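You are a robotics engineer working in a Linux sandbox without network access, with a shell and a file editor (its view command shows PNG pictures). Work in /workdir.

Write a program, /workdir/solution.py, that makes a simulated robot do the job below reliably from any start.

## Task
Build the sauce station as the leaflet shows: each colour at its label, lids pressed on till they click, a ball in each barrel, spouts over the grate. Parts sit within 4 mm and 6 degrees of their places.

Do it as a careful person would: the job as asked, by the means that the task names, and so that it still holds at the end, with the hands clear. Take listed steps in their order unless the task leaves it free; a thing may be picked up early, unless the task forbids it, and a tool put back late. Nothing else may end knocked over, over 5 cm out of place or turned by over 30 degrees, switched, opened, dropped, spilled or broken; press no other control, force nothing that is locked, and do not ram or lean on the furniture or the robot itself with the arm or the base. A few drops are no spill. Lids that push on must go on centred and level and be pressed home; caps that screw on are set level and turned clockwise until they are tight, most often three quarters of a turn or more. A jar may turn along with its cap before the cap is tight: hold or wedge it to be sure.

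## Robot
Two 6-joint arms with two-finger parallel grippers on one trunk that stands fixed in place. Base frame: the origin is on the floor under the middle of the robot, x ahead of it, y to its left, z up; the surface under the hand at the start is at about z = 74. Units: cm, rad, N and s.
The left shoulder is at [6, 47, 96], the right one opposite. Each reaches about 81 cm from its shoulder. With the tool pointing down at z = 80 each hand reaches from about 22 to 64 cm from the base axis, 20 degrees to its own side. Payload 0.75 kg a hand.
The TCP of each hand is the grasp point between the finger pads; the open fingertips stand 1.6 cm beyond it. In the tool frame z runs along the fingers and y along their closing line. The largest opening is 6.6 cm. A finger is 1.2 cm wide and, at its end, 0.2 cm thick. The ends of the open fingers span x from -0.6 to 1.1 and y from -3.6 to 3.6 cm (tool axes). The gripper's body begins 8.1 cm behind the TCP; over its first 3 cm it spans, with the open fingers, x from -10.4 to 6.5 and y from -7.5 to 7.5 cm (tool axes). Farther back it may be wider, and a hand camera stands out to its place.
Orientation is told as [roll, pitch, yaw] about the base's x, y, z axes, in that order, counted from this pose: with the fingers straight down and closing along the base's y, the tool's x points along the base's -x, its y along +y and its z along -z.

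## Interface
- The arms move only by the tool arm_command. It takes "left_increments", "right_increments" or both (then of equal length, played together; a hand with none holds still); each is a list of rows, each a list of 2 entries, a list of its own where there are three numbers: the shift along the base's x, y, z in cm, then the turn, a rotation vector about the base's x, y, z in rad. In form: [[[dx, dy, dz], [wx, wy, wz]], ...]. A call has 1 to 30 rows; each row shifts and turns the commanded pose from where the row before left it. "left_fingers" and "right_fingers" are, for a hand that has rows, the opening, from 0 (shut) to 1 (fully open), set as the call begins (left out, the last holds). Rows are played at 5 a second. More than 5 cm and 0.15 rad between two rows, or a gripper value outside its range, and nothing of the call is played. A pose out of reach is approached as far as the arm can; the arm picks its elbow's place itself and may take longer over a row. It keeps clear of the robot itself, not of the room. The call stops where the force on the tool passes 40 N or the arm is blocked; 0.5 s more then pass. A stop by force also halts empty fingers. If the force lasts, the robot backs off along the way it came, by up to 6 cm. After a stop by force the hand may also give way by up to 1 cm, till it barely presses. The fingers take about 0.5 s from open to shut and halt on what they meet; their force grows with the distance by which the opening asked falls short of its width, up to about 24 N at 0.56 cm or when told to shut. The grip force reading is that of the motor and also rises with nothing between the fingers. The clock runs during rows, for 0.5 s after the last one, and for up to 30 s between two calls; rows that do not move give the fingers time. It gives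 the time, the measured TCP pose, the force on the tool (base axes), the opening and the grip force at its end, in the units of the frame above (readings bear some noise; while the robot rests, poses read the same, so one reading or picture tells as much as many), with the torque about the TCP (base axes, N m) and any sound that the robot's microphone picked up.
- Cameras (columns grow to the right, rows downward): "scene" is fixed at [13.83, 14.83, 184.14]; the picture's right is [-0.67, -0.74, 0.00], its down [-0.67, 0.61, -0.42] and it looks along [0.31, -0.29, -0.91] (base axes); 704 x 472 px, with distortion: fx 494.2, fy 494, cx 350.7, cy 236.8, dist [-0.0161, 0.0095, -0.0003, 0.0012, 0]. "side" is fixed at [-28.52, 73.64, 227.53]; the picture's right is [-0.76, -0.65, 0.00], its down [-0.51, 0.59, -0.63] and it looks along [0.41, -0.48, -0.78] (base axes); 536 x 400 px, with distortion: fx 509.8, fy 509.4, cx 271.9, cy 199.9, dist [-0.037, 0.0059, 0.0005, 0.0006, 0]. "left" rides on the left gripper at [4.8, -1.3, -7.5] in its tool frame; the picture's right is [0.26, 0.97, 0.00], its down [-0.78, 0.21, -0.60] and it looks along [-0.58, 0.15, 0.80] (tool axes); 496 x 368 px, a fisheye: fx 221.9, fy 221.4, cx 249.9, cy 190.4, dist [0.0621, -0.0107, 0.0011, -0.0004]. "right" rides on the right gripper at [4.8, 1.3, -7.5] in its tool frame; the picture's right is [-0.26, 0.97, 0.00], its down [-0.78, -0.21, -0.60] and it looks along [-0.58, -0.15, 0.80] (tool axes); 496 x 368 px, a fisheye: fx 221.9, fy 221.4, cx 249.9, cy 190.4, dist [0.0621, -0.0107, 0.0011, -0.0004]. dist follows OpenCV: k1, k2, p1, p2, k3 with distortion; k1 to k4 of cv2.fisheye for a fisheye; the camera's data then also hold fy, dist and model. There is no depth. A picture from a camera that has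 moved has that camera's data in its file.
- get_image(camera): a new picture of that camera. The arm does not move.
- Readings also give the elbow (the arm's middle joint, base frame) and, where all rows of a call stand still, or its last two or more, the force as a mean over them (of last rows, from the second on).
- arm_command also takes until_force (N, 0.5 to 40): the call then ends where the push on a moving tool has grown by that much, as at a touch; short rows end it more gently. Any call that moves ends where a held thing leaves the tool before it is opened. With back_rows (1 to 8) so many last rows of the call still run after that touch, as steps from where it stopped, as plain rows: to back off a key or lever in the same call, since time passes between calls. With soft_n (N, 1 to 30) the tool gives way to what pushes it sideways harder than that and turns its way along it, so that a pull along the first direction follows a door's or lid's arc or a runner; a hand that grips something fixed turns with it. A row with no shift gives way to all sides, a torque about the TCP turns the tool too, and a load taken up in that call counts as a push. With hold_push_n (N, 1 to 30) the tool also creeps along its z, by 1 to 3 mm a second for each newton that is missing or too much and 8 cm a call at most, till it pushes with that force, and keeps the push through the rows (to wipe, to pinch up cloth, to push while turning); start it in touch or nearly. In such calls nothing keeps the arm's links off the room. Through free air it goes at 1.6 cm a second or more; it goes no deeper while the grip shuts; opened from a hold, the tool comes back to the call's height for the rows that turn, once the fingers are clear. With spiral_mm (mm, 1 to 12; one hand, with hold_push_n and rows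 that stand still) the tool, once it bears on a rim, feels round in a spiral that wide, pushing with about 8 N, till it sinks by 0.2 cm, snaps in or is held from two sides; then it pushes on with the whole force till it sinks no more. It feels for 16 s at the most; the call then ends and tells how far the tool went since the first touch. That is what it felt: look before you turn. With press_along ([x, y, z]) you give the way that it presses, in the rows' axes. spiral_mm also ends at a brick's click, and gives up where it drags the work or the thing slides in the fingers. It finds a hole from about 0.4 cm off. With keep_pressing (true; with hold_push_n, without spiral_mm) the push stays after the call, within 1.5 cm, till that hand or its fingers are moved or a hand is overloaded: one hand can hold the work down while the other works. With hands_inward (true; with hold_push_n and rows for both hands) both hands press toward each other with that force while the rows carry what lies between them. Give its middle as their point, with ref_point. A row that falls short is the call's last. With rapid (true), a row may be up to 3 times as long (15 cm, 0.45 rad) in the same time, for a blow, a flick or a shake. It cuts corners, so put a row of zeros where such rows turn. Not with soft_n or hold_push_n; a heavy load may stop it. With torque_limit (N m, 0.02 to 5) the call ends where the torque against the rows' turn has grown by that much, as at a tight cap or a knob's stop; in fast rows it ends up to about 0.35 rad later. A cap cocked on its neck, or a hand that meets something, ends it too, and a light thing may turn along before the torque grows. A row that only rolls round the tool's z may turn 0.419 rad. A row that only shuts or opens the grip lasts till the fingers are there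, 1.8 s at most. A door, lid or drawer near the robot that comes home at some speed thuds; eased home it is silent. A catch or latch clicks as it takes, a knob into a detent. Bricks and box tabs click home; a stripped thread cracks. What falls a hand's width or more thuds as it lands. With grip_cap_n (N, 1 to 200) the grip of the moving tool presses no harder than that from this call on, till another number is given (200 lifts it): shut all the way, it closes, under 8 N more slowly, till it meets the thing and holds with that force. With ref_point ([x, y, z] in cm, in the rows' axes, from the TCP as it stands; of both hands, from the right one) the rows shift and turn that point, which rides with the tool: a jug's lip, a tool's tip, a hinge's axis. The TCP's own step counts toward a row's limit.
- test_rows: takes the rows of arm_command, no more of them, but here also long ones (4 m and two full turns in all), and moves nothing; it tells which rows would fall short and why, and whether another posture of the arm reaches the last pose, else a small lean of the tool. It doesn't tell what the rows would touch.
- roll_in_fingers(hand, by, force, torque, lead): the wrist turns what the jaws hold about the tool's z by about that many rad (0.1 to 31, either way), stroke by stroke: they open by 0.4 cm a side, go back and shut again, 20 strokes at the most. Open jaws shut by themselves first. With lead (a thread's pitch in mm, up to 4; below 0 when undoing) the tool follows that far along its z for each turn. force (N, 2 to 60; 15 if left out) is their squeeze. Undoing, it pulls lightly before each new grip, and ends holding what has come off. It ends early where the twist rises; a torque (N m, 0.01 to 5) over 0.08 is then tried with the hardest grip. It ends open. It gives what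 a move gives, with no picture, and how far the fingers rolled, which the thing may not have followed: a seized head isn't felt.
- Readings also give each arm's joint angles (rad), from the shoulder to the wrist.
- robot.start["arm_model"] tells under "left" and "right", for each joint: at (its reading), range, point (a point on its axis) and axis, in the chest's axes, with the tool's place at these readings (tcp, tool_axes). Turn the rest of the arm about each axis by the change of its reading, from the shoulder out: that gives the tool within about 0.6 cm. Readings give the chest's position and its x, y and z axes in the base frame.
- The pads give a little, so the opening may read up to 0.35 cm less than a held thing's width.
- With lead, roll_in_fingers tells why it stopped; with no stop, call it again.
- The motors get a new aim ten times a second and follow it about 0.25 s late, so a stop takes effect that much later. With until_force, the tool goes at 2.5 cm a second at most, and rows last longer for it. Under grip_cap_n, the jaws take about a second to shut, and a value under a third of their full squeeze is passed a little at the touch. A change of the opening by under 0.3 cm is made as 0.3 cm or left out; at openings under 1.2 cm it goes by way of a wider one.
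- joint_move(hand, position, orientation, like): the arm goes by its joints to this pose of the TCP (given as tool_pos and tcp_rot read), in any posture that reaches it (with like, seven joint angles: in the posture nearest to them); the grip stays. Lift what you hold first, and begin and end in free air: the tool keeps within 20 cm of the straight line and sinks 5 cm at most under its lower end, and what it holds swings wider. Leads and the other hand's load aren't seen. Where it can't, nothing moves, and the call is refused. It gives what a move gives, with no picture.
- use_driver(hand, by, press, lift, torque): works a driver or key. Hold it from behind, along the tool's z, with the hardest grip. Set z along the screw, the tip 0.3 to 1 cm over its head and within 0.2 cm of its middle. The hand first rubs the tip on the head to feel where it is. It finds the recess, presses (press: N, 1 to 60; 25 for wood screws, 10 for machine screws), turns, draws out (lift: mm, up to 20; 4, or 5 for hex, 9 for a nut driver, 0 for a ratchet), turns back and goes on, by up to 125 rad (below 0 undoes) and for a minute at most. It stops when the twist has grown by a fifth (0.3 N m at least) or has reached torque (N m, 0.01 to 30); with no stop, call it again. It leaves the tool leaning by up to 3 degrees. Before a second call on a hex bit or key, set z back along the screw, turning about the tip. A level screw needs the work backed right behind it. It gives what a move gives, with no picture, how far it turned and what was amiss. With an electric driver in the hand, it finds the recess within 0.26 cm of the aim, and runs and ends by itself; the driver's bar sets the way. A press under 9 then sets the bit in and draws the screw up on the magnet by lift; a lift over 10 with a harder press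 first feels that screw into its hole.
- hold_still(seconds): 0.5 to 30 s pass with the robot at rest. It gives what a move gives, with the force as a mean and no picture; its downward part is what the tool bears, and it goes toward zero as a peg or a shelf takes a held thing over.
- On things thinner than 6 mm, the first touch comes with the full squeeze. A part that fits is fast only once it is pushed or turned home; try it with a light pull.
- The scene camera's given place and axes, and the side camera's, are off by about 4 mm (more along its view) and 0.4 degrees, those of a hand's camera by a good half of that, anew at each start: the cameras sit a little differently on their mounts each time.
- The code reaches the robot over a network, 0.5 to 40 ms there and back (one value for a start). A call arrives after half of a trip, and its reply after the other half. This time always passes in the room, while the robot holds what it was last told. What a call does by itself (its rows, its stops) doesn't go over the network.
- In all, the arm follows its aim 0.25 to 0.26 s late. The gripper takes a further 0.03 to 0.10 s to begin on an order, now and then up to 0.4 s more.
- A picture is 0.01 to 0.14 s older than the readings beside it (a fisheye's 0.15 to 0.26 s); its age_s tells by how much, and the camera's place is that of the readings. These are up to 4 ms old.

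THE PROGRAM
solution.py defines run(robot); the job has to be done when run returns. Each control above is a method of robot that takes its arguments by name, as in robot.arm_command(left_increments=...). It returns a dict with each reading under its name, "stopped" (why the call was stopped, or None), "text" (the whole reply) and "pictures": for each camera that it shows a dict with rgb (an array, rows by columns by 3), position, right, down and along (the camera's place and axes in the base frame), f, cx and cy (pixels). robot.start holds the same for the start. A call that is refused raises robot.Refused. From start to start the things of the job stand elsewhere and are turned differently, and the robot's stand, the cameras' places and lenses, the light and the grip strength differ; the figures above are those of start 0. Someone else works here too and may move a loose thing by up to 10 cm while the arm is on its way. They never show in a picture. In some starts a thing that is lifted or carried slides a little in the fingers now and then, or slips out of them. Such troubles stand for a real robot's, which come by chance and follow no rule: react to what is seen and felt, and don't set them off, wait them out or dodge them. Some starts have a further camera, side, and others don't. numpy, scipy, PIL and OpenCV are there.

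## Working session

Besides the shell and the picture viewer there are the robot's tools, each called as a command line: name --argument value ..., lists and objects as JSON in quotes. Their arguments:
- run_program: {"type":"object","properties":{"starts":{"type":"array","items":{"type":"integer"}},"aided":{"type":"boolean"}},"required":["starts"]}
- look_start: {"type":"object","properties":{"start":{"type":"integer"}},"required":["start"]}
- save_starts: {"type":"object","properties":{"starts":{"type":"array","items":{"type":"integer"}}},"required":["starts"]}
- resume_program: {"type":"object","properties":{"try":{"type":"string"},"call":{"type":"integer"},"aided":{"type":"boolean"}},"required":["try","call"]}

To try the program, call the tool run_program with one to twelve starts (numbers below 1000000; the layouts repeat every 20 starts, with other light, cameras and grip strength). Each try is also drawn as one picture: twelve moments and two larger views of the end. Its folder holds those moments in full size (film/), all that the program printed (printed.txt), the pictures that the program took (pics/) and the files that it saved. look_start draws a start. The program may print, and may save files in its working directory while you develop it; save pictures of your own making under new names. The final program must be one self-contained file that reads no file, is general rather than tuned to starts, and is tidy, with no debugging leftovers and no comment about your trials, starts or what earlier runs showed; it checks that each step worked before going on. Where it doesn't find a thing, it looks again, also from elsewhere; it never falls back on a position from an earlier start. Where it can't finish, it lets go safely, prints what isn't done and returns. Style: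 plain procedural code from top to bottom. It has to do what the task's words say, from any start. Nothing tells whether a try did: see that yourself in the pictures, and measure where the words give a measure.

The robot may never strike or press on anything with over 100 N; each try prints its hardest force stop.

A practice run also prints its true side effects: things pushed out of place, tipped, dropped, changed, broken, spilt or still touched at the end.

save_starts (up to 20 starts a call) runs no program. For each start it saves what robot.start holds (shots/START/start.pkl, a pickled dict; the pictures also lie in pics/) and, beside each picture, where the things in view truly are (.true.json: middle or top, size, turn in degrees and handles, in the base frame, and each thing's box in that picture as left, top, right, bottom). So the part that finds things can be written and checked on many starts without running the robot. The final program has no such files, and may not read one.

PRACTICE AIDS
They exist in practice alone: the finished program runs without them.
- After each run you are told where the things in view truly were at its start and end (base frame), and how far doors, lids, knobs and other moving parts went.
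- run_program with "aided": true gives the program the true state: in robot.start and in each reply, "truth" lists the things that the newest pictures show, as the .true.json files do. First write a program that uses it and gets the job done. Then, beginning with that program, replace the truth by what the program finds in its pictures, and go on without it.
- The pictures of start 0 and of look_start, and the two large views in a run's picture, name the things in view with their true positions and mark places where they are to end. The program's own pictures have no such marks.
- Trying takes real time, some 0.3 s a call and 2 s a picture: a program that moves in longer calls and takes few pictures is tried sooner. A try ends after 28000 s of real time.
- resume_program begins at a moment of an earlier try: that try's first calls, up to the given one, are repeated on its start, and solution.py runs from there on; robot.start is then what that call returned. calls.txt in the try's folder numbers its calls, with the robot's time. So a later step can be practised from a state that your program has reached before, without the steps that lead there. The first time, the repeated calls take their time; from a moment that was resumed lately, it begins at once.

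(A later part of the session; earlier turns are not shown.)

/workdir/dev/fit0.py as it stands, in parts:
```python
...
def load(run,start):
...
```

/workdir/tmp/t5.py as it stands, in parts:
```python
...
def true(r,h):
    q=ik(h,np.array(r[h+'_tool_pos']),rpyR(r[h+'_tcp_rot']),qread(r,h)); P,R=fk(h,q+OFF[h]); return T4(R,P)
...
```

```bash
cd /workdir && cat src/e_motion.py src/f_search.py src/g_grip.py
```

```text
# ---------------------------------------------------------------- moving

# A joint rests off its aim by: a bias, a share of its load, and friction that grows with the load.
LAG_GUESS = 1e-3 * np.array([[0, 0, 3, 0], [0, 2.5, 5, 1.4], [0, 1.8, 4, 1.5], [0, 0, 3, 0], [0, 0, 3, 0], [0, 0, 3, 0]])
LAG_DOUBT = 1e-3 * np.array([[2, 0, 2, 0], [5, 1, 4, 0.6], [4, 1, 3, 0.8], [3, 8, 2, 3], [3, 5, 2, 2], [3, 8, 2, 3]])
STIFFNESS = np.array([43.0, 265.0, 227.0, 10.0, 37.0, 10.4])


def joint_torques(hand, joints, point, force):
    """What a force at a point of the hand does to each joint, in N m."""
    _, points, axes = forward(hand, joints)
    return np.cross(axes, point - points) @ force / 100


def lag_terms(hand, joints, way):
    tool, points, axes = forward(hand, joints)
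    load = np.zeros(6)
    for joint_count, weight, middle in ((2, 8, (points[1] + 2 * points[2]) / 3), (3, 7, (points[2] + points[3]) / 2),
                                        (6, 8, apply(tool, (-1, 0, -12)))):
        load[:joint_count] -= weight / 100 * np.cross(axes, middle - points)[:joint_count, 2]
    return np.c_[np.ones(6), load, -way, -way * abs(load)]


def expected_lag(hand, joints, way):
    return (lag_terms(hand, joints, way) * ARMS[hand]["lag"]).sum(1)


def learn_lag(hand, way, distance):
    arm = ARMS[hand]
    arm["lag cov"][:, 0, 0] += (3e-4 + 1e-4 * min(distance, 20)) ** 2
    terms = lag_terms(hand, arm["joints"], way)
    for j in np.nonzero(way)[0]:
        link = arm["lag cov"][j] @ terms[j]
        gain = link / (terms[j] @ link + 1.5e-3 ** 2)
        surprise = arm["joints"][j] - arm["aim"][j] - terms[j] @ arm["lag"][j]
        arm["lag"][j] += gain * np.clip(surprise, -0.015, 0.015)
        arm["lag cov"][j] -= np.outer(gain, link)


def joints_for(hand, tool):
    """The readings at which the tool truly has this pose; None where the arm cannot work."""
    joints = backward(hand, tool @ inverse(NODES[hand]["pose"]))
    if joints is None:
        return None
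    joints = joints - NODES[hand + " joints"]["pose"]
    return joints if (joints > JOINT_LOW).all() and (joints < JOINT_HIGH).all() else None


def straight_path(hand, start, goal, step):
    """Joint angles along a straight line of the tool, or None."""
    shift, turn = goal[:3, 3] - start[:3, 3], turn_between(start, goal)
    count = int(np.ceil(max(np.linalg.norm(shift), 30 * np.linalg.norm(turn), 1e-6) / step))
    path = [joints_for(hand, pose(start[:3, 3] + part * shift, Rotation.from_rotvec(part * turn).as_matrix() @ start[:3, :3]))
            for part in np.arange(1, count + 1) / count]
    return None if any(joints is None for joints in path) else path


def swing_path(start, goal, step=3.0):
    """Joint angles on a straight line of the joints, eased at both ends."""
    count = 1 + int(np.linalg.norm((goal - start) * [60, 50, 40, 25, 25, 25]) * 1.3 / step)
    parts = np.arange(1, count + 1) / count
    return [start + (goal - start) * (part - 0.8 * np.sin(2 * np.pi * part) / (2 * np.pi)) for part in parts]


def sync(robot, hand, joints):
    """Gives the arm a known aim, from which later rows are counted."""
    arm = ARMS[hand]
    arm["aim"] = joints - expected_lag(hand, joints, np.zeros(6))
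    tool = forward(hand, arm["aim"])[0]
    take_readings(robot.joint_move(hand=hand, position=tool[:3, 3].tolist(),
                                   orientation=Rotation.from_matrix(tool[:3, :3] @ TOOL_DOWN).as_euler("xyz").tolist(),
                                   like=np.insert(arm["aim"] * JOINT_SIGNS[hand], 2, 0).tolist()))
    renew_slack(hand, 20)


def play(robot, hand, aims, width=None, rest=2, **options):
    """Sends the joints' aims as rows of the tool; gives all replies' text, or None after a stop."""
    arm, rows, text = ARMS[hand], [], ""
    last = forward(hand, arm["aim"])[0]
    for aim in aims:
        tool = forward(hand, aim)[0]
        shift, turn = tool[:3, 3] - last[:3, 3], turn_between(last, tool)
        count = 1 + int(max(np.linalg.norm(shift) / 4.9, np.linalg.norm(turn) / 0.145))
        rows += [[(shift / count).tolist(), (turn / count).tolist()]] * count
        last, arm["aim"] = tool, aim
    rows += [[[0, 0, 0], [0, 0, 0]]] * rest
    if width is not None:
        options[hand + "_fingers"] = float(np.clip(width / FULL_WIDTH, 0, 1))
    for first in range(0, len(rows), 30):
        reply = robot.arm_command(**{hand + "_increments": rows[first:first + 30]}, **options)
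        take_readings(reply)
        text += reply["text"]
        if reply["stopped"]:
            sync(robot, hand, arm["joints"])
            return None
    return text


def follow(robot, hand, path, width=None, free=True):
    """Leads the joints along a path, each aim set off by the lag that is expected there."""
    arm = ARMS[hand]
    before, last, way, aims = arm["joints"], arm["joints"], np.zeros(6), []
    lag = arm["joints"] - arm["aim"]
    for joints in path:
        moving = abs(joints - last) > 4e-4
        way, last = np.where(moving, np.sign(joints - last), way), np.where(moving, joints, last)
        aims.append(joints - np.where(way != 0, expected_lag(hand, joints, way), lag))
    done = play(robot, hand, aims, width) is not None
    distance = 40 * np.linalg.norm(arm["joints"] - before)
    renew_slack(hand, distance)
    if done and free:
        steps = np.diff([before] + list(path), axis=0)
        last_run = (steps * np.cumprod((steps * way > -1e-5)[::-1], axis=0)[::-1]).sum(0)
        learn_lag(hand, way * (abs(last_run + arm["joints"] - path[-1]) > 1e-3) * ((last_run + arm["joints"] - path[-1]) * way > 0), distance)
    return done


def glide(robot, hand, goal, step=1.5, width=None, free=True):
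    path = straight_path(hand, where(hand), goal, step)
    return path is not None and follow(robot, hand, path, width, free)


def settle(robot, hand, goal, point, within=0.08, tries=4):
    """Repeats a short move until a point that rides with the tool is where the goal puts it."""
    for _ in range(tries):
        miss = apply(goal, point) - apply(where(hand), point)
        if np.linalg.norm(miss * [1, 1, 0.5]) < within:
            return True
        if not glide(robot, hand, goal, 0.6):
            return False
    return False


# ---------------------------------------------------------------- finding things

COLOURS = {"brown": (0.2, 0.1), "yellow": (0.13, 0.3), "red": (0.5, -0.03)}
STANDING = {"station": spread(0.4, 0, 0, 2), "jar tray": spread(0.4, 0, 0, 2), "pump tray": spread(0.4, 0, 0, 2),
            "grate": spread(0.3, 0.03, 0.1, 1.5), "jar": spread(0.3, 0.03, 0.2, 0), "lid": spread(0.3, 0.03, 0.3, 0),
            "barrel": spread(0.2, 0.03, 1.5, 0), "ball": spread(0.2, 0.1, 0, 0), "spring": spread(0.2, 0.04, 1, 15),
            "plunger": spread(0.2, 0.05, 2, 4)}
YAW_STEPS = {"station": np.arange(0, 360, 8), "jar tray": np.arange(-120, -59, 5), "pump tray": np.arange(-120, -59, 5),
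             "grate": np.arange(0, 180, 6), "plunger": np.arange(0, 360, 15), "spring": np.arange(0, 360, 90)}


def distance_to(kind, points):
    """How far points, given in a shape's frame, lie outside its solids."""
    distance = np.full(points.shape[:-1], 99.0)
    for low, high in SHAPES[kind]["boxes"]:
        out = np.maximum(low - points, points - high)
        distance = np.minimum(distance, np.linalg.norm(np.maximum(out, 0), axis=-1) + np.minimum(out.max(-1), 0))
    for x, y, r, low, high in SHAPES[kind]["cylinders"]:
        wide, tall = np.hypot(points[..., 0] - x, points[..., 1] - y) - r, np.maximum(low - points[..., 2], points[..., 2] - high)
        distance = np.minimum(distance, np.hypot(np.maximum(wide, 0), np.maximum(tall, 0)) + np.minimum(np.maximum(wide, tall), 0))
    return distance


def middle_of(kind):
    return SHAPES[kind]["edges"][:, :3].mean(0)


def ground(places):
    """The height of the table, tray or station under each place."""
    heights = np.zeros(len(places))
    for name, low, high, height in (
            ("jar tray", (-JAR_TRAY_X, JAR_TRAY_NEAR), (JAR_TRAY_X, JAR_TRAY_FAR), TRAY_FLOOR),
            ("pump tray", (PUMP_TRAY_LEFT, PUMP_TRAY_NEAR), (PUMP_TRAY_RIGHT, PUMP_TRAY_FAR), TRAY_FLOOR),
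            ("station", (-APRON_X, APRON_FRONT), (APRON_X, BLOCK_FRONT), APRON_TOP),
            ("station", (-BLOCK_X, BLOCK_FRONT), (BLOCK_X, BLOCK_BACK), BLOCK_TOP)):
        local = apply(inverse(where(name)), np.c_[places[:, :2], heights])[:, :2]
        heights[((local > low) & (local < high)).all(1)] = height
    return heights + where("table")[2, 3]


def resting_poses(name, centre, reach, step):
    """Poses in which a thing may stand round a place, clear of the other things."""
    kind = NODES[name]["kind"]
    grid = np.dstack(np.meshgrid(*[np.arange(-reach, reach + step, step)] * 2)).reshape(-1, 2)
    places = grid[np.linalg.norm(grid, axis=1) <= reach] + centre[:2]
    part = kind in GRIPS
    places = np.c_[places, ground(places) if part else np.full(len(places), where("table")[2, 3])]
    for other in things() if part else ():
        if other != name and NODES[other]["kind"] in GRIPS and NODES[other].get("sure"):
            middles = apply(inverse(where(other)), places + (0, 0, middle_of(kind)[2]))
            places = places[distance_to(NODES[other]["kind"], middles) > 0.5]
    frames = np.repeat([flat_pose(0, 0, 0, yaw) for yaw in np.radians(YAW_STEPS.get(kind, [0]))], len(places), 0)
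    frames[:, :3, 3] = np.tile(places, (len(frames) // max(len(places), 1), 1))
    return frames


def scan(view, name, frames, blur, count):
    """The most promising of many poses, at least a little apart."""
    camera = where(view["camera"])
    eyes = np.einsum("nji,nj->ni", frames[:, :3, :3], camera[:3, 3] - frames[:, :3, 3])
    _, sides = np.unique(np.round(unit(eyes) * 5) @ (1, 20, 400), return_inverse=True)
    scores = np.zeros(len(frames))
    for side in range(sides.max() + 1):
        points, tangents, _ = own_outline(name, eyes[sides == side].mean(0))
        skip = 1 + len(points) // 90
        scores[sides == side] = rate(view, points[::skip], tangents[::skip] * skip, inverse(camera) @ frames[sides == side], blur)
    scores[(frames[:, :3, 3] - camera[:3, 3]) @ camera[:3, 2] < 3] = -1
    best = []
    while len(best) < count and scores.max() > 0.05:
        best.append(frames[scores.argmax()])
        scores[(np.linalg.norm(frames[:, :3, 3] - best[-1][:3, 3], axis=1) < 1.3)
               & (np.einsum("nij,ij->n", frames[:, :3, :3], best[-1][:3, :3]) > 2.7)] = -1
    return best


def match(view, name):
    """How well the picture shows a thing where it is believed to be; None if too little of it could show."""
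    edges = visible_edges(view, [name]).get(name)
    frame = relative(view, name)[0]
    if edges is None or len(edges[0]) < 0.3 * len(own_outline(name, inverse(frame)[:3, 3])[0]):
        return None
    return float(rate(view, *edges[:2], frame[None], 1.3)[0])


def search(view, name, centre, reach, least):
    """Looks for a thing round a place, and moves it there in the filter if it is found."""
    node, kind = NODES[name], NODES[name]["kind"]
    before = dict(node)
    scale = view["f"] / np.linalg.norm(where(view["camera"])[:3, 3] - centre)
    step = max(0.45, 4.0 / scale) * (1 if kind in GRIPS else 1.5)
    frames, results = resting_poses(name, centre, reach, step), []
    node.update(parent=None, lost=False)
    for frame in scan(view, name, frames, 2.5 if step * scale < 6 else 4, 10):
        node["pose"] = frame
        sigma = STANDING[kind] * [step / 0.5, step / 0.5, 1, 1, 1, 2]
        for blurs in ((2.5, 2.5, 1.5), (1.5, 1.3)):
            edges = visible_edges(view, [name]).get(name)
            if edges:
                node["pose"] = node["pose"] @ nudges(best_step(view, *edges[:2], relative(view, name)[0], np.diag(sigma ** 2), blurs)[None])[0]
            sigma = sigma / 2
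        results.append((match(view, name) or 0, node["pose"]))
    node.update(before)
    score, frame = max(results, key=lambda result: result[0], default=(0, None))
    note("search", name, view["camera"], np.array(sorted([r[0] for r in results])[::-1][:4]), None if frame is None else frame[:3, 3])  #dev
    if score > least:
        put(name, "table", inverse(where("table")) @ frame, STANDING[kind])
    return score > least


def hue(view, name, points):
    """Redness and yellowness of those points of a thing that show; None if too few do."""
    points = apply(where(name), points)
    points = points[in_sight(view, points, np.full(len(points), name))]
    if len(points) < 5:
        return None
    red, green, blue = np.median(sample(view["rgb"], project(view, apply(inverse(where(view["camera"])), points))[None])[0], 0)
    return np.array([red - green, green - blue]) / (red + green + blue + 15)


def note_hues(view):
    """Collects the colours of the jars, lids, plungers and labels that the picture shows."""
    for name, (found, _) in view["report"].items():
        kind, eye = NODES[name]["kind"], inverse(relative(view, name)[0])[:3, 3]
        spots = {}
        if kind == "jar":
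            spots[name] = [(*(JAR_R * spin(2, angle) @ unit(eye * (1, 1, 0)))[:2], z) for angle in (-0.6, 0, 0.6) for z in (7, 7.7, 8.4, 9.1)]
        elif kind in ("lid", "plunger"):
            spots[name] = ring(2.05, LID_TOP, 16)[:, :3] if kind == "lid" else ring(0.9, HEAD_TOP, 12)[:, :3]
        elif kind == "station" and unit(eye)[1] < -0.25:
            spots = {f"label {i}": [((i - 1) * HOLE_PITCH + x, BLOCK_FRONT, z) for x in np.linspace(-2.6, 2.6, 6) for z in (4.1, 5.4)]
                     for i in range(3)}
        for key, points in spots.items():
            seen = hue(view, name, points) if found > 0.55 else None
            if seen is not None:
                HUES.setdefault(key, []).append(seen)


def by_colour(kind):
    """Which of three things has which colour, whatever the camera's cast."""
    names = [f"{kind} {i}" for i in range(3)]
    hues = np.array([np.median(HUES[name], 0) for name in names])
    order = min(permutations(range(3)), key=lambda order: np.var(hues[list(order)] - list(COLOURS.values()), axis=0).sum())
    return {colour: names[i] for colour, i in zip(COLOURS, order)}


def lay_out_kit():
    """The first guess for each part is the place that its tray has for it."""
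    for i, side in enumerate((-1, 0, 1)):
        for kind, tray, x, y, lift in (
                ("ball", "jar tray", side * SEAT_PITCH, 0, 0.15), ("lid", "jar tray", side * 8.4, 9.5, 0), ("jar", "jar tray", side * 8.7, 19, 0),
                ("spring", "pump tray", 0.3 + side * 6.4, -7.5, 0), ("barrel", "pump tray", side * SOCKET_PITCH, 0, 0),
                ("plunger", "pump tray", side * SOCKET_PITCH, ROD_SOCKET_Y, 0)):
            put(f"{kind} {i}", tray, flat_pose(x, y, TRAY_FLOOR + lift), STANDING[kind], kind)
    put("grate", "pump tray", flat_pose(13.9, 3, TRAY_FLOOR, np.pi / 2), STANDING["grate"], "grate")


def find_furniture(view):
    """Finds the two trays and the station in a picture of the scene camera."""
    for name, centre, reach in (("jar tray", (38, 22), 24), ("pump tray", (45, -34), 24), ("station", (48, -4), 26)):
        put(name, "table", flat_pose(*centre), STANDING[name], name)
        NODES[name]["lost"] = True
        if not search(view, name, np.array([*centre, TABLE_Z]), reach, 0.3):
            return False
    return True
GRIPS = dict.fromkeys("grate jar lid barrel ball spring plunger".split())
```

```bash
cd /workdir && cat build.py dev/harness.py dev/tools.py dev/x_survey.py
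```

```text
import sys,glob,re
# build.py [final] [extra files...]: joins src/*.py; lines that end in '#dev' are left out of the final file
final='final' in sys.argv; extra=[a for a in sys.argv[1:] if a.endswith('.py')]
t=''.join(open(f).read() for f in sorted(glob.glob('src/*.py')))
if final: t=''.join(l for l in t.splitlines(True) if not l.rstrip().endswith('#dev'))
else:
    open('dev/lib.py','w').write(t+'\ndef note(*a):\n    if VERBOSE[0]: print(*a)\nVERBOSE=[False]\n')
    t+=''.join('\n'+open(f).read() for f in extra)+open('dev/harness.py').read()
if 'lib' not in sys.argv: open('solution.py','w').write(t)
compile(t,'solution.py','exec')


# ================================================================ development only
import pickle as _pickle, time as _time, traceback as _tb, copy as _copy
LOG = []
_T0 = _time.time()
_main = run
_out = []
def _state():
    return _copy.deepcopy(dict(NODES=NODES, ARMS=ARMS, FILTER={"cov": FILTER["cov"].astype(np.float32)}))
def note(*a):
    s = " ".join(np.array2string(np.asarray(x), precision=2, suppress_small=True, max_line_width=200) if isinstance(x, (np.ndarray, np.floating, float)) else str(x) for x in a)
    _out.append(f"[{_Proxy.calls}] {s}")
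class _Proxy:
    calls = 0
    def __init__(self, robot): self._r = robot; self.start = robot.start; self.Refused = robot.Refused
    def __getattr__(self, name):
        f = getattr(self._r, name)
        def g(**kw):
            st = _state() if name == "get_image" else {h: _copy.deepcopy(ARMS[h]) for h in ARMS}
            r = f(**kw); _Proxy.calls += 1
            keep = {k: v for k, v in r.items() if k != "pictures"}
            if name == "get_image": keep["pictures"] = {c: {k: v for k, v in p.items() if k != "rgb"} for c, p in r["pictures"].items()}
            LOG.append(dict(call=_Proxy.calls, name=name, args=kw, reply=keep, state=st))
            if r.get("stopped"): note("STOPPED", r["stopped"])
            return r
        return g
def run(robot):
    np.set_printoptions(precision=2, suppress=True, linewidth=200)
    try:
        _main(_Proxy(robot))
    except Exception:
        _out.append(_tb.format_exc()); print(_tb.format_exc()[-600:])
    _pickle.dump(dict(log=LOG, start={k: v for k, v in robot.start.items() if k != "pictures"}, end=_state()), open("log.pkl", "wb"))
    open("notes.txt", "w").write("\n".join(_out) + "\n")
    print("calls", _Proxy.calls, "real", round(_time.time() - _T0), "cpu", round(_time.process_time()))
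import sys,pickle,json,glob,copy,time,os
sys.path.insert(0,'/workdir/dev')
import numpy as np, cv2
import lib
from lib import *
np.set_printoptions(precision=2,suppress=True,linewidth=220)
def rundir(r):
    return r if os.path.isdir(str(r)) else sorted(glob.glob(f'/workdir/runs/*_start{r}'))[-1]
def loadrun(r):
    d=rundir(r); L=pickle.load(open(d+'/log.pkl','rb')); L['dir']=d
    st=dict(L['start']); st['pictures']={}
    for c in('left','right','scene'):
        p=json.load(open(f'{d}/pics/000_{c}.json')); p['rgb']=cv2.imread(f'{d}/pics/000_{c}.png')[...,::-1].copy(); st['pictures'][c]=p
    fs=sorted((f for f in glob.glob(d+'/pics/*.png') if '/000_' not in f),key=lambda f:int(os.path.basename(f).split('_')[0])); gs=[e for e in L['log'] if e['name']=='get_image']
    for e,f in zip(gs[::-1],fs[::-1]): e['file']=f
    L['start']=st; return L
def picture(L,e):
    c=e['args']['camera']; p=dict(e['reply']['pictures'][c]); p['rgb']=cv2.imread(e['file'])[...,::-1].copy(); return prepare(p,c)
def getstate(): return copy.deepcopy(dict(NODES=NODES,ARMS=ARMS,FILTER=FILTER))
def setstate(s):
    s=copy.deepcopy(s)
    for k,d in(('NODES',NODES),('ARMS',ARMS),('FILTER',FILTER)): d.clear(); d.update(s[k])
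    FILTER['cov']=FILTER['cov'].astype(float)
def draw(view,names=None,s=2,crop=None,text=''):
    im=cv2.resize((255*(view['rgb'][...,::-1]/255.)**.7).astype(np.uint8),None,fx=s,fy=s,interpolation=cv2.INTER_CUBIC)
    own=NODES[view['camera']]['parent']; names=list(names or things())+([own] if own and ARMS[own]['width']>6.54 and not carried(own) else [])
    for n,e in visible_edges(view,names).items():
        px,nr,w,_=edge_rows(view,relative(view,n)[0],*e[:2]); off,wo=edge_offsets(view,px,nr,.7)
        for u,o,k in zip(px,off,wo): cv2.circle(im,tuple(np.round(((u+.5)*s-.5)*16).astype(int)),13,(0,255,0) if k>.1 and abs(o)<1.1 else (255,0,255),-1,cv2.LINE_AA,4)
    if crop is not None:
        c=(project(view,apply(inverse(where(view['camera'])),crop[0]))*s).astype(int); h=crop[1]; im=cv2.copyMakeBorder(im,2000,2000,2000,2000,0)[2000+c[1]-h:2000+c[1]+h,2000+c[0]-h:2000+c[0]+h]
    im=(im[::-1,::-1] if own else im).copy(); cv2.putText(im,text,(4,16),0,.55,(0,255,255),1); return im
def sheet(ims,cols,out='/workdir/tmp/a.png'):
    ims=[cv2.resize(i,ims[0].shape[1::-1]) for i in ims]
    while len(ims)%cols: ims.append(ims[0]*0)
    cv2.imwrite(out,np.vstack([np.hstack(ims[i:i+cols]) for i in range(0,len(ims),cols)]))
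def from_truth(T,sg=0.03):
    g=lambda n:sorted([t for t in T if n in t['name']],key=lambda t:-t['centre'][1])
    t=g('station')[0]; put('station','table',flat_pose(*t['centre'][:2],0,np.radians(t['yaw'])),spread(sg,0,0,.3),'station')
    for kind,n in(('jar tray','ball'),('pump tray','barrel')):
        b=np.array([t['centre'] for t in g(n)]); v=b[2]-b[0]
        if n=='barrel' and np.linalg.norm(b[0]+b[2]-2*b[1])>.5: b[2]=2*b[1]-b[0]; v=b[2]-b[0]
        put(kind,'table',flat_pose(*b.mean(0)[:2],0,np.arctan2(v[1],v[0])),spread(sg,0,0,.3),kind)
    def add(name,kind,tray,c,z,yaw,s): put(name,tray,inverse(where(tray))@flat_pose(c[0],c[1],z,np.radians(yaw)),s,kind)
    for i in range(3):
        add(f'jar {i}','jar','jar tray',g('jar')[i]['centre'],74.4,0,spread(.05,0,0,0))
        add(f'ball {i}','ball','jar tray',g('ball')[i]['centre'],75.22-lib.BALL_R,0,spread(.05,.05,0,0))
        put(f'lid {i}','jar tray',flat_pose((i-1)*8.4,9.5,.4),spread(1,0,0,0),'lid')
        add(f'barrel {i}','barrel','pump tray',g('barrel')[i]['centre'],74.4,0,spread(.08,0,1,0))
        add(f'spring {i}','spring','pump tray',g('spring')[i]['centre'],74.4,g('spring')[i]['yaw'],spread(.05,0,0,1))
        t=g('plunger')[i]; put(f'plunger {i}','pump tray',flat_pose((i-1)*6.6,13.7,.4),spread(.15,.05,2,3),'plunger')
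    put('grate','pump tray',flat_pose(13.9,3,.4,np.pi/2),spread(.6,0,0,2),'grate')
def replay(L,each=None,truth=True):
    begin(L['start']); first=True
    for e in L['log']:
        if e['name']!='get_image':
            old={h:ARMS[h]['joints'] for h in HANDS}; take_readings(e['reply'])
            for h in HANDS:
                d=40*np.linalg.norm(ARMS[h]['joints']-old[h])
                if d>.05: renew_slack(h,d)
        else:
            v=picture(L,e)
            if first and truth: from_truth(e['reply']['truth'])
            first=False; t=time.time(); v['report']=observe(v); v['dt']=time.time()-t
            if each: each(v,e)
def loadold(run,s):
    O=pickle.load(open(f'/workdir/runs/{run}_start{s}/log.pkl','rb')); T=json.load(open(f'/workdir/shots/{s}/pics/000_scene.true.json'))['things']; log=[]
    fs=sorted((f for f in glob.glob(f'/workdir/runs/{run}_start{s}/pics/*.png') if '/000_' not in f),key=lambda f:int(os.path.basename(f).split('_')[0]))
    for i,(tag,c,r,rd) in enumerate(O):
        log+=[dict(name='arm_command',reply=rd),dict(name='get_image',call=int(os.path.basename(fs[i])[:3]),args=dict(camera=c),file=fs[i],reply=dict(truth=T,pictures={c:{k:v for k,v in r['pictures'][c].items() if k!='rgb'}}))]
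    return dict(log=log,start=pickle.load(open(f'/workdir/shots/{s}/start.pkl','rb')))
def setdim(**k):
    for n,v in k.items(): setattr(lib,n,v)
    SHAPES.update(lib.make_shapes())
def aim_cam(hand, target, az, down, dist):
    mount = NODES[hand + " camera"]["pose"]
    R = tool_turn(az, np.radians(62 - down)); ray = spin(2, az) @ [np.cos(np.radians(down)), 0, -np.sin(np.radians(down))]
    return pose(np.array(target) - dist * ray - R @ mount[:3, 3], R)
def run(robot):
    begin(robot.start)
    T = robot.start["truth"]
    g = lambda n: np.mean([t["centre"] for t in T if n in t["name"]], 0)
    home = {h: joints_for(h, pose((30, s * 50, 106), tool_turn(0, 0.1))) for h, s in (("left", 1), ("right", -1))}
    for h in HANDS: sync(robot, h, ARMS[h]["joints"])
    for h in HANDS: follow(robot, h, swing_path(ARMS[h]["joints"], home[h]))
    T = robot.get_image(camera="scene")["truth"]
    for h, c in (("left", (g("ball") + g("jar")) / 2), ("right", g("barrel") + [3, -3, 0])):
        for tgt, daz, down, dist, w in ((c, 0, 65, 34, 6.6), (c, 0.6 * (1 if h == "left" else -1), 45, 32, 6.6), (g("station"), 0, 45, 30, 6.6), (g("station"), 0.3 * (-1 if h == "left" else 1), 35, 26, 3.3), (c, -0.5 * (1 if h == "left" else -1), 50, 30, 1.3)):
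            tgt = np.r_[tgt[:2], 77]
            P = aim_cam(h, tgt, bearing(h, tgt) + daz, down, dist); q = joints_for(h, P)
            if q is None: note("no", h, daz); continue
            follow(robot, h, swing_path(ARMS[h]["joints"], q), w)
            e = [where(h)[:3, 3] - P[:3, 3]]
            robot.get_image(camera=h)
            for k in range(2):
                P = shifted(P, RANDOM.normal(size=3) * 0.3); glide(robot, h, P, 0.6); e.append(where(h)[:3, 3] - P[:3, 3])
            P = shifted(P, (0, 0, 3)); glide(robot, h, P); e.append(where(h)[:3, 3] - P[:3, 3])
            note(h, np.array(e).ravel())
        follow(robot, h, swing_path(ARMS[h]["joints"], home[h]), 6.6)
        note(ARMS[h]["lag"].T * 1e3)
```

View /workdir/start0/pics/000_scene.png

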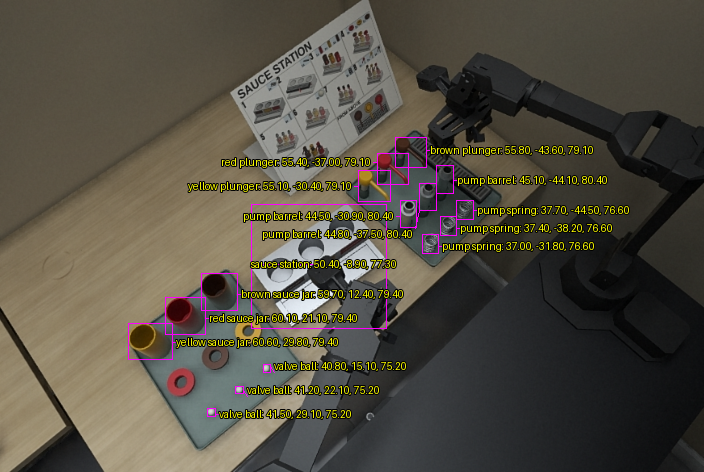

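```bash
cd /workdir && ls runs runs/008_start38 runs/008_start38/pics && cat runs/008_start38/notes.txt && cat runs/008_start38/printed.txt | head -30 && python - <<'E'
import json
T=json.load(open('shots/18/pics/000_scene.true.json'))
print(T.keys())
for t in T['things']: print(t)
E
```

```text
runs:
002_start0
003_start0
003_start1
004_start0
004_start1
005_start1
006_start1
007_start2
007_start5
008_start23
008_start26
008_start27
008_start29
008_start31
008_start33
008_start36
008_start38

runs/008_start38:
calls.txt
film
film.png
log.pkl
notes.txt
pics
printed.txt
solution.py

runs/008_start38/pics:
000_left.json
000_left.png
000_right.json
000_right.png
000_scene.json
000_scene.png
000_side.json
000_side.png
008_scene.json
008_scene.png
011_left.json
011_left.png
017_left.json
017_left.png
023_left.json
023_left.png
029_left.json
029_left.png
035_left.json
035_left.png
042_right.json
042_right.png
049_right.json
049_right.png
055_right.json
055_right.png
061_right.json
061_right.png
067_right.json
067_right.png
[11] left [ 0.19 -0.03  0.17  0.06 -0.06 -0.02 -0.23  0.05 -0.   -0.04  0.15  0.1 ]
[16] left [-0.14  0.01 -0.02  0.02  0.05  0.01 -0.01  0.2  -0.1  -0.03 -0.13  0.03]
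[21] left [-0.06 -0.09  0.03  0.02  0.05 -0.16  0.12  0.02 -0.07 -0.03 -0.03 -0.  ]
[26] left [-0.02  0.03 -0.08  0.03 -0.03  0.11 -0.01  0.15  0.03 -0.03  0.02  0.03]
[31] left [-0.01 -0.03  0.04 -0.02 -0.06 -0.03  0.   -0.04 -0.02 -0.01  0.07 -0.04]
[32] [[ 0.81  1.77  1.55  0.84 -0.03  4.96]
 [ 0.    3.07  1.31  2.83  2.79  0.1 ]
 [ 1.12  8.02  2.79  1.07  3.85  1.48]
 [ 0.    1.69  1.23  2.11 -2.85 -0.  ]]
[37] right [-0.02 -0.15  0.1  -0.1  -0.07  0.01  0.02 -0.04  0.   -0.02  0.03  0.  ]
[42] right [-0.02  0.23 -0.    0.03  0.02 -0.06 -0.01  0.03  0.11  0.01  0.01  0.  ]
[47] right [ 0.08 -0.16 -0.03 -0.04  0.03 -0.09 -0.02  0.02 -0.12  0.04  0.1  -0.21]
[52] right [ 0.05  0.02 -0.07 -0.02 -0.01 -0.01 -0.03 -0.07  0.17  0.04 -0.04  0.01]
[57] right [-0.04  0.03  0.06  0.12  0.04 -0.12  0.06 -0.03 -0.05 -0.04  0.04  0.01]
[58] [[-3.6   8.73 -2.83 -0.03  1.09 -5.8 ]
 [ 0.    2.63  1.63  3.18  2.45 -0.13]
 [ 2.22  8.46  3.09  1.56  2.34  0.8 ]
 [ 0.    1.8   1.58 -3.07  0.05  0.01]]
calls 58 real 39 cpu 1
dict_keys(['time_s', 'things'])
{'name': 'sauce station', 'centre': [45.2, -7.6, 77.3], 'size': [27.0, 15.3, 6.6], 'yaw': 12.0, 'tilt': 0, 'foot_top_z': [74.0, 80.6], 'box': [262, 201, 354, 265]}
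{'name': 'brown sauce jar', 'centre': [48.8, 12.5, 79.4], 'size': [5.5, 5.5, 10.0], 'yaw': -90.0, 'tilt': 0, 'foot_top_z': [74.4, 84.4], 'box': [253, 270, 278, 291]}
{'name': 'pump barrel', 'centre': [38.5, -30.1, 80.4], 'size': [3.6, 3.6, 12.0], 'yaw': -95.0, 'tilt': 0, 'foot_top_z': [74.4, 86.4], 'box': [360, 173, 372, 191]}
{'name': 'valve ball', 'centre': [29.8, 28.2, 75.2], 'size': [1.5, 1.5, 1.5], 'yaw': -90.0, 'tilt': 0, 'foot_top_z': [74.5, 76.0], 'box': [290, 355, 295, 361]}
{'name': 'pump spring', 'centre': [31.0, -30.0, 76.6], 'size': [3.4, 3.4, 4.5], 'yaw': -95.0, 'tilt': 0, 'foot_top_z': [74.4, 78.9], 'box': [379, 192, 390, 205]}
{'name': 'brown plunger', 'centre': [48.0, -44.1, 79.1], 'size': [3.6, 9.7, 9.5], 'yaw': -95.0, 'tilt': 2, 'foot_top_z': [74.2, 84.0], 'box': [349, 121, 374, 143]}
{'name': 'yellow sauce jar', 'centre': [48.8, 29.9, 79.4], 'size': [5.5, 5.5, 10.0], 'yaw': -90.0, 'tilt': 0, 'foot_top_z': [74.4, 84.4], 'box': [219, 321, 248, 342]}
{'name': 'pump barrel', 'centre': [38.0, -36.7, 80.4], 'size': [3.6, 3.6, 12.0], 'yaw': -95.0, 'tilt': 0, 'foot_top_z': [74.4, 86.4], 'box': [372, 157, 383, 175]}
{'name': 'valve ball', 'centre': [29.8, 21.2, 75.2], 'size': [1.5, 1.5, 1.5], 'yaw': -90.0, 'tilt': 0, 'foot_top_z': [74.5, 76.0], 'box': [302, 335, 307, 340]}
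{'name': 'pump spring', 'centre': [30.5, -36.4, 76.6], 'size': [3.4, 3.4, 4.5], 'yaw': -95.0, 'tilt': 0, 'foot_top_z': [74.4, 78.9], 'box': [390, 178, 401, 191]}
{'name': 'yellow plunger', 'centre': [49.1, -30.9, 79.1], 'size': [3.6, 9.7, 9.5], 'yaw': -95.0, 'tilt': 2, 'foot_top_z': [74.2, 84.0], 'box': [326, 152, 351, 174]}
{'name': 'red sauce jar', 'centre': [48.8, 21.2, 79.4], 'size': [5.5, 5.5, 10.0], 'yaw': -90.0, 'tilt': 0, 'foot_top_z': [74.4, 84.4], 'box': [236, 296, 263, 315]}
{'name': 'pump barrel', 'centre': [37.5, -43.3, 80.4], 'size': [3.6, 3.6, 12.0], 'yaw': -95.0, 'tilt': 0, 'foot_top_z': [74.4, 86.4], 'box': [384, 141, 395, 160]}
{'name': 'valve ball', 'centre': [29.8, 14.2, 75.2], 'size': [1.5, 1.5, 1.5], 'yaw': -90.0, 'tilt': 0, 'foot_top_z': [74.5, 76.0]}
{'name': 'pump spring', 'centre': [30.0, -42.8, 76.6], 'size': [3.4, 3.4, 4.5], 'yaw': -95.0, 'tilt': 0, 'foot_top_z': [74.4, 78.9], 'box': [400, 162, 411, 176]}
{'name': 'red plunger', 'centre': [48.6, -37.5, 79.1], 'size': [3.6, 9.7, 9.5], 'yaw': -95.0, 'tilt': 2, 'foot_top_z': [74.2, 84.0], 'box': [338, 137, 363, 158]}
```

View /workdir/runs/008_start38/film.png

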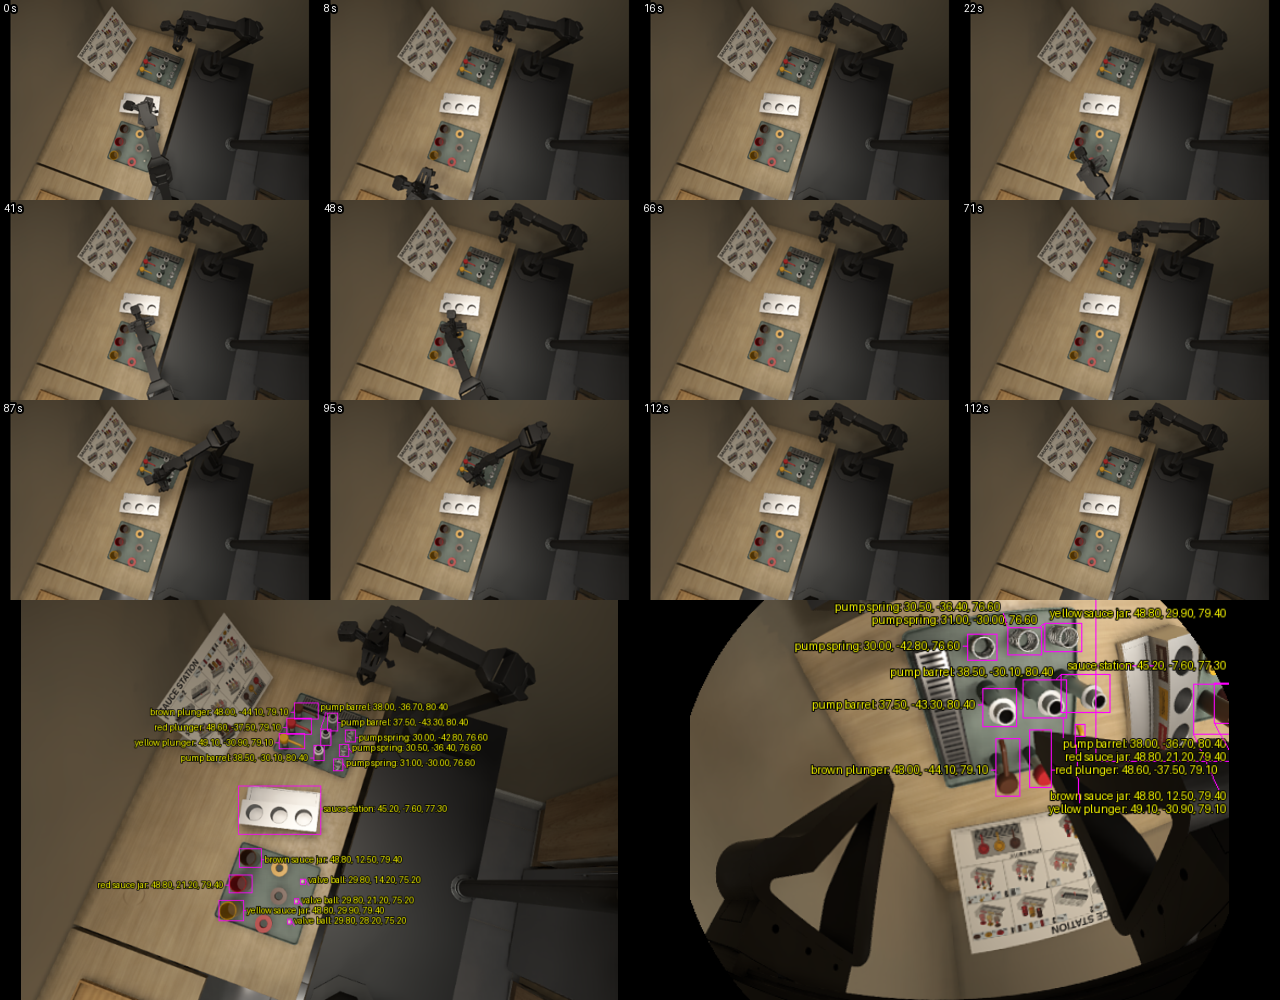

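```bash
cd /workdir && cat dev/mont.py dev/crop.py dev/dims.py && python - <<'E'
import json,numpy as np
for s in range(20):
    T=json.load(open(f'shots/{s}/pics/000_scene.true.json'))['things']
    g=lambda n:np.array([t['centre'] for t in T if n in t['name']])
    st=[t for t in T if 'station' in t['name']][0]
    b=g('ball'); br=g('barrel'); j=g('jar'); p=g('plunger')
    sh=lambda P,y:np.round(np.hypot(P[:,0]-6,P[:,1]-y).max()) if len(P) else 0
    print(s,st['centre'][:2],st['yaw'],'balls',b.mean(0)[:2].round(),'jars',j.mean(0)[:2].round(),'barrels',br.mean(0)[:2].round(),'pl',p.mean(0)[:2].round() if len(p) else None,'reach jar',sh(j,47),'ball',sh(b,47),'pl',sh(p,-47))
E
```

```text
import sys,cv2,numpy as np
# usage: mont.py out cols scale rot files...
out,cols,sc,rot=sys.argv[1],int(sys.argv[2]),float(sys.argv[3]),int(sys.argv[4])
ims=[]
for f in sys.argv[5:]:
    im=cv2.imread(f)
    if rot: im=im[::-1,::-1].copy()
    if ims: im=cv2.resize(im,ims[0].shape[1::-1],interpolation=cv2.INTER_CUBIC)
    else: im=cv2.resize(im,None,fx=sc,fy=sc,interpolation=cv2.INTER_CUBIC)
    cv2.putText(im,f.split('/')[-1][:-4],(4,14),0,0.5,(0,255,0),1)
    ims.append(im)
while len(ims)%cols: ims.append(ims[0]*0)
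cv2.imwrite(out,np.vstack([np.hstack(ims[i:i+cols]) for i in range(0,len(ims),cols)]))
import sys,cv2,numpy as np
# usage: crop.py out cols size  file:x:y:half ... (coords in the 180-rotated picture)
out,cols,sz=sys.argv[1],int(sys.argv[2]),int(sys.argv[3]); ims=[]
for a in sys.argv[4:]:
    f,x,y,h=a.split(':'); x,y,h=int(x),int(y),int(h); im=cv2.imread(f)
    if 'scene' not in f and 'side' not in f: im=im[::-1,::-1]
    im=cv2.copyMakeBorder(im.copy(),200,200,200,200,0)[y+200-h:y+200+h,x+200-h:x+200+h]
    ims.append(cv2.resize((255*(im/255.)**.7).astype(np.uint8),(sz,sz),interpolation=cv2.INTER_CUBIC))
while len(ims)%cols: ims.append(ims[0]*0)
cv2.imwrite(out,np.vstack([np.hstack(ims[i:i+cols]) for i in range(0,len(ims),cols)]))
from tools import *
import re
def allnames():
    out=[]
    for l in open('/workdir/src/b_shapes.py'):
        m=re.match(r'^([A-Z_, ]+) = [-0-9]',l)
        if m: out+=m.group(1).split(', ')
    return out
def write():
    t=open('/workdir/src/b_shapes.py').read().splitlines(True)
    for i,l in enumerate(t):
        m=re.match(r'^([A-Z_, ]+) = [-0-9]',l)
        if m: t[i]=m.group(1)+' = '+', '.join(str(round(float(getattr(lib,n)),2)) for n in m.group(1).split(', '))+'\n'
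    open('/workdir/src/b_shapes.py','w').write(''.join(t))
class Dims:
    def __init__(s,free):
        s.free=free; s.near=11; s.reset()
    def reset(s):
        n=len(s.free); s.H=np.zeros((n,n)); s.b=np.zeros(n); s.var={}; s.stat={}; SHAPES.update(lib.make_shapes())
        for j,nm in enumerate(s.free):
            setattr(lib,nm,getattr(lib,nm)+1e-3); S=lib.make_shapes(); setattr(lib,nm,getattr(lib,nm)-1e-3)
            for k in S:
                if abs(S[k]['edges']-SHAPES[k]['edges']).max()>1e-9: s.var.setdefault(k,[]).append((j,S[k]))
    def add(s,v,sg=1.0,minfound=.45,kinds=None):
        names=[n for n,(f,a) in v['report'].items() if f>minfound and n not in HANDS and (kinds is None or NODES[n]['kind'] in kinds)]
        if not names: return
        N=len(FILTER['cov']); n=len(s.free); H=np.zeros((N+n,N+n)); b=np.zeros(N+n)
        for nm,(P,T,G) in visible_edges(v,names).items():
            k=NODES[nm]['kind']; fr,link=relative(v,nm); eye=inverse(fr)[:3,3]; px,nr,w,rows=edge_rows(v,fr,P,T); o,wo=edge_offsets(v,px,nr,sg)
            A=outline(k,eye)[0]; idx=((A[None]-P[:,None])**2).sum(2).argmin(1); J=np.zeros((len(P),n)); base=SHAPES[k]
            for j,S in s.var.get(k,[]):
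                SHAPES[k]=S; J[:,j]=((outline(k,eye)[0]-A)[idx]*rows[:,:3]).sum(1)*1e3
            SHAPES[k]=base; J=np.c_[rows@link,J]; sc=np.linalg.norm(rows[:,:3],axis=1); J[:,N:]*=(sc>s.near)[:,None]; w=w*np.where(sc>s.near,1,.1); W=w*wo/(1+(o/(1.5*sg))**2)**2/(.25+sg*sg)/3; H+=J.T@(W[:,None]*J); b+=J.T@(W*o)
            for g in np.unique(G): m=G==g; s.stat.setdefault((k,g),[]).append((w[m].sum(),(w*(wo>.1)*(abs(o)<1.1))[m].sum()))
        C=FILTER['cov']*4; K=np.linalg.solve(np.eye(N)+C@H[:N,:N],C); s.H+=H[N:,N:]-H[N:,:N]@K@H[:N,N:]; s.b+=b[N:]-H[N:,:N]@K@b[:N]
    def solve(s,gain=1.5):
        x=np.linalg.solve(s.H+np.eye(len(s.b))*30,s.b)*gain
        for nm,d in zip(s.free,x): setattr(lib,nm,getattr(lib,nm)+d)
        print(' '.join(f'{n}={getattr(lib,n):.2f}({d:+.2f})' for n,d in zip(s.free,x) if abs(d)>.012)); s.last=s.stat; s.reset()
    def show(s):
        for k in SHAPES:
            r=[(g,np.sum(v,0)) for (kk,g),v in sorted(s.last.items()) if kk==k]
            if r: print(k,' '.join(f'{g}:{a[1]/a[0]:.2f}' for g,a in r))
0 [50.4, -8.9] -95.0 balls [41. 22.] jars [60. 21.] barrels [ 45. -38.] pl [ 55. -37.] reach jar 64.0 ball 47.0 pl 52.0
1 [43.6, -4.4] -88.0 balls [35. 26.] jars [54. 26.] barrels [ 41. -31.] pl [ 52. -31.] reach jar 56.0 ball 40.0 pl 51.0
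2 [54.0, -8.5] -150.0 balls [40. 21.] jars [59. 21.] barrels [ 49. -34.] pl [ 59. -34.] reach jar 63.0 ball 47.0 pl 57.0
3 [53.5, -4.0] 84.0 balls [42. 27.] jars [60. 27.] barrels [ 45. -31.] pl [ 56. -31.] reach jar 62.0 ball 45.0 pl 54.0
4 [56.3, -4.6] 91.0 balls [43. 26.] jars [62. 27.] barrels [ 47. -33.] pl [ 58. -34.] reach jar 63.0 ball 46.0 pl 56.0
5 [57.2, -2.6] -90.0 balls [48. 27.] jars [67. 27.] barrels [ 55. -28.] pl [ 66. -28.] reach jar 67.0 ball 50.0 pl 65.0
6 [48.7, -9.1] -86.0 balls [41. 22.] jars [60. 21.] barrels [ 49. -37.] pl [ 59. -38.] reach jar 64.0 ball 47.0 pl 56.0
7 [50.2, -3.7] 139.0 balls [35. 26.] jars [54. 26.] barrels [ 46. -32.] pl [ 57. -31.] reach jar 56.0 ball 40.0 pl 55.0
8 [46.7, -3.8] -89.0 balls [35. 25.] jars [54. 26.] barrels [ 42. -33.] pl [ 53. -34.] reach jar 57.0 ball 41.0 pl 51.0
9 [41.9, -14.2] 166.0 balls [33. 16.] jars [52. 15.] barrels [ 39. -40.] pl [ 51. -40.] reach jar 61.0 ball 46.0 pl 47.0
10 [43.7, -4.5] -86.0 balls [30. 26.] jars [49. 26.] barrels [ 38. -32.] pl [ 48. -31.] reach jar 52.0 ball 37.0 pl 47.0
11 [41.3, -3.7] -96.0 balls [37. 26.] jars [56. 26.] barrels [ 42. -33.] pl [ 52. -35.] reach jar 58.0 ball 42.0 pl 51.0
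12 [45.9, -3.9] -93.0 balls [38. 27.] jars [57. 28.] barrels [ 45. -31.] pl [ 56. -31.] reach jar 59.0 ball 43.0 pl 55.0
13 [42.3, -17.1] 167.0 balls [31. 15.] jars [50. 16.] barrels [ 36. -43.] pl [ 46. -42.] reach jar 60.0 ball 46.0 pl 42.0
14 [49.7, -3.6] 37.0 balls [35. 26.] jars [54. 26.] barrels [ 40. -33.] pl [ 50. -33.] reach jar 56.0 ball 40.0 pl 49.0
15 [50.1, -3.6] 161.0 balls [38. 25.] jars [57. 26.] barrels [ 44. -32.] pl [ 54. -33.] reach jar 59.0 ball 44.0 pl 53.0
16 [51.6, 2.5] 178.0 balls [36. 26.] jars [55. 27.] barrels [ 44. -31.] pl [ 56. -31.] reach jar 57.0 ball 41.0 pl 55.0
17 [49.6, -2.9] 14.0 balls [35. 27.] jars [54. 26.] barrels [ 42. -29.] pl [ 53. -29.] reach jar 56.0 ball 40.0 pl 53.0
18 [45.2, -7.6] 12.0 balls [30. 21.] jars [49. 21.] barrels [ 38. -37.] pl [ 49. -38.] reach jar 55.0 ball 41.0 pl 46.0
19 [55.5, -3.9] -44.0 balls [40. 26.] jars [59. 26.] barrels [ 48. -32.] pl [ 59. -31.] reach jar 60.0 ball 44.0 pl 57.0
```

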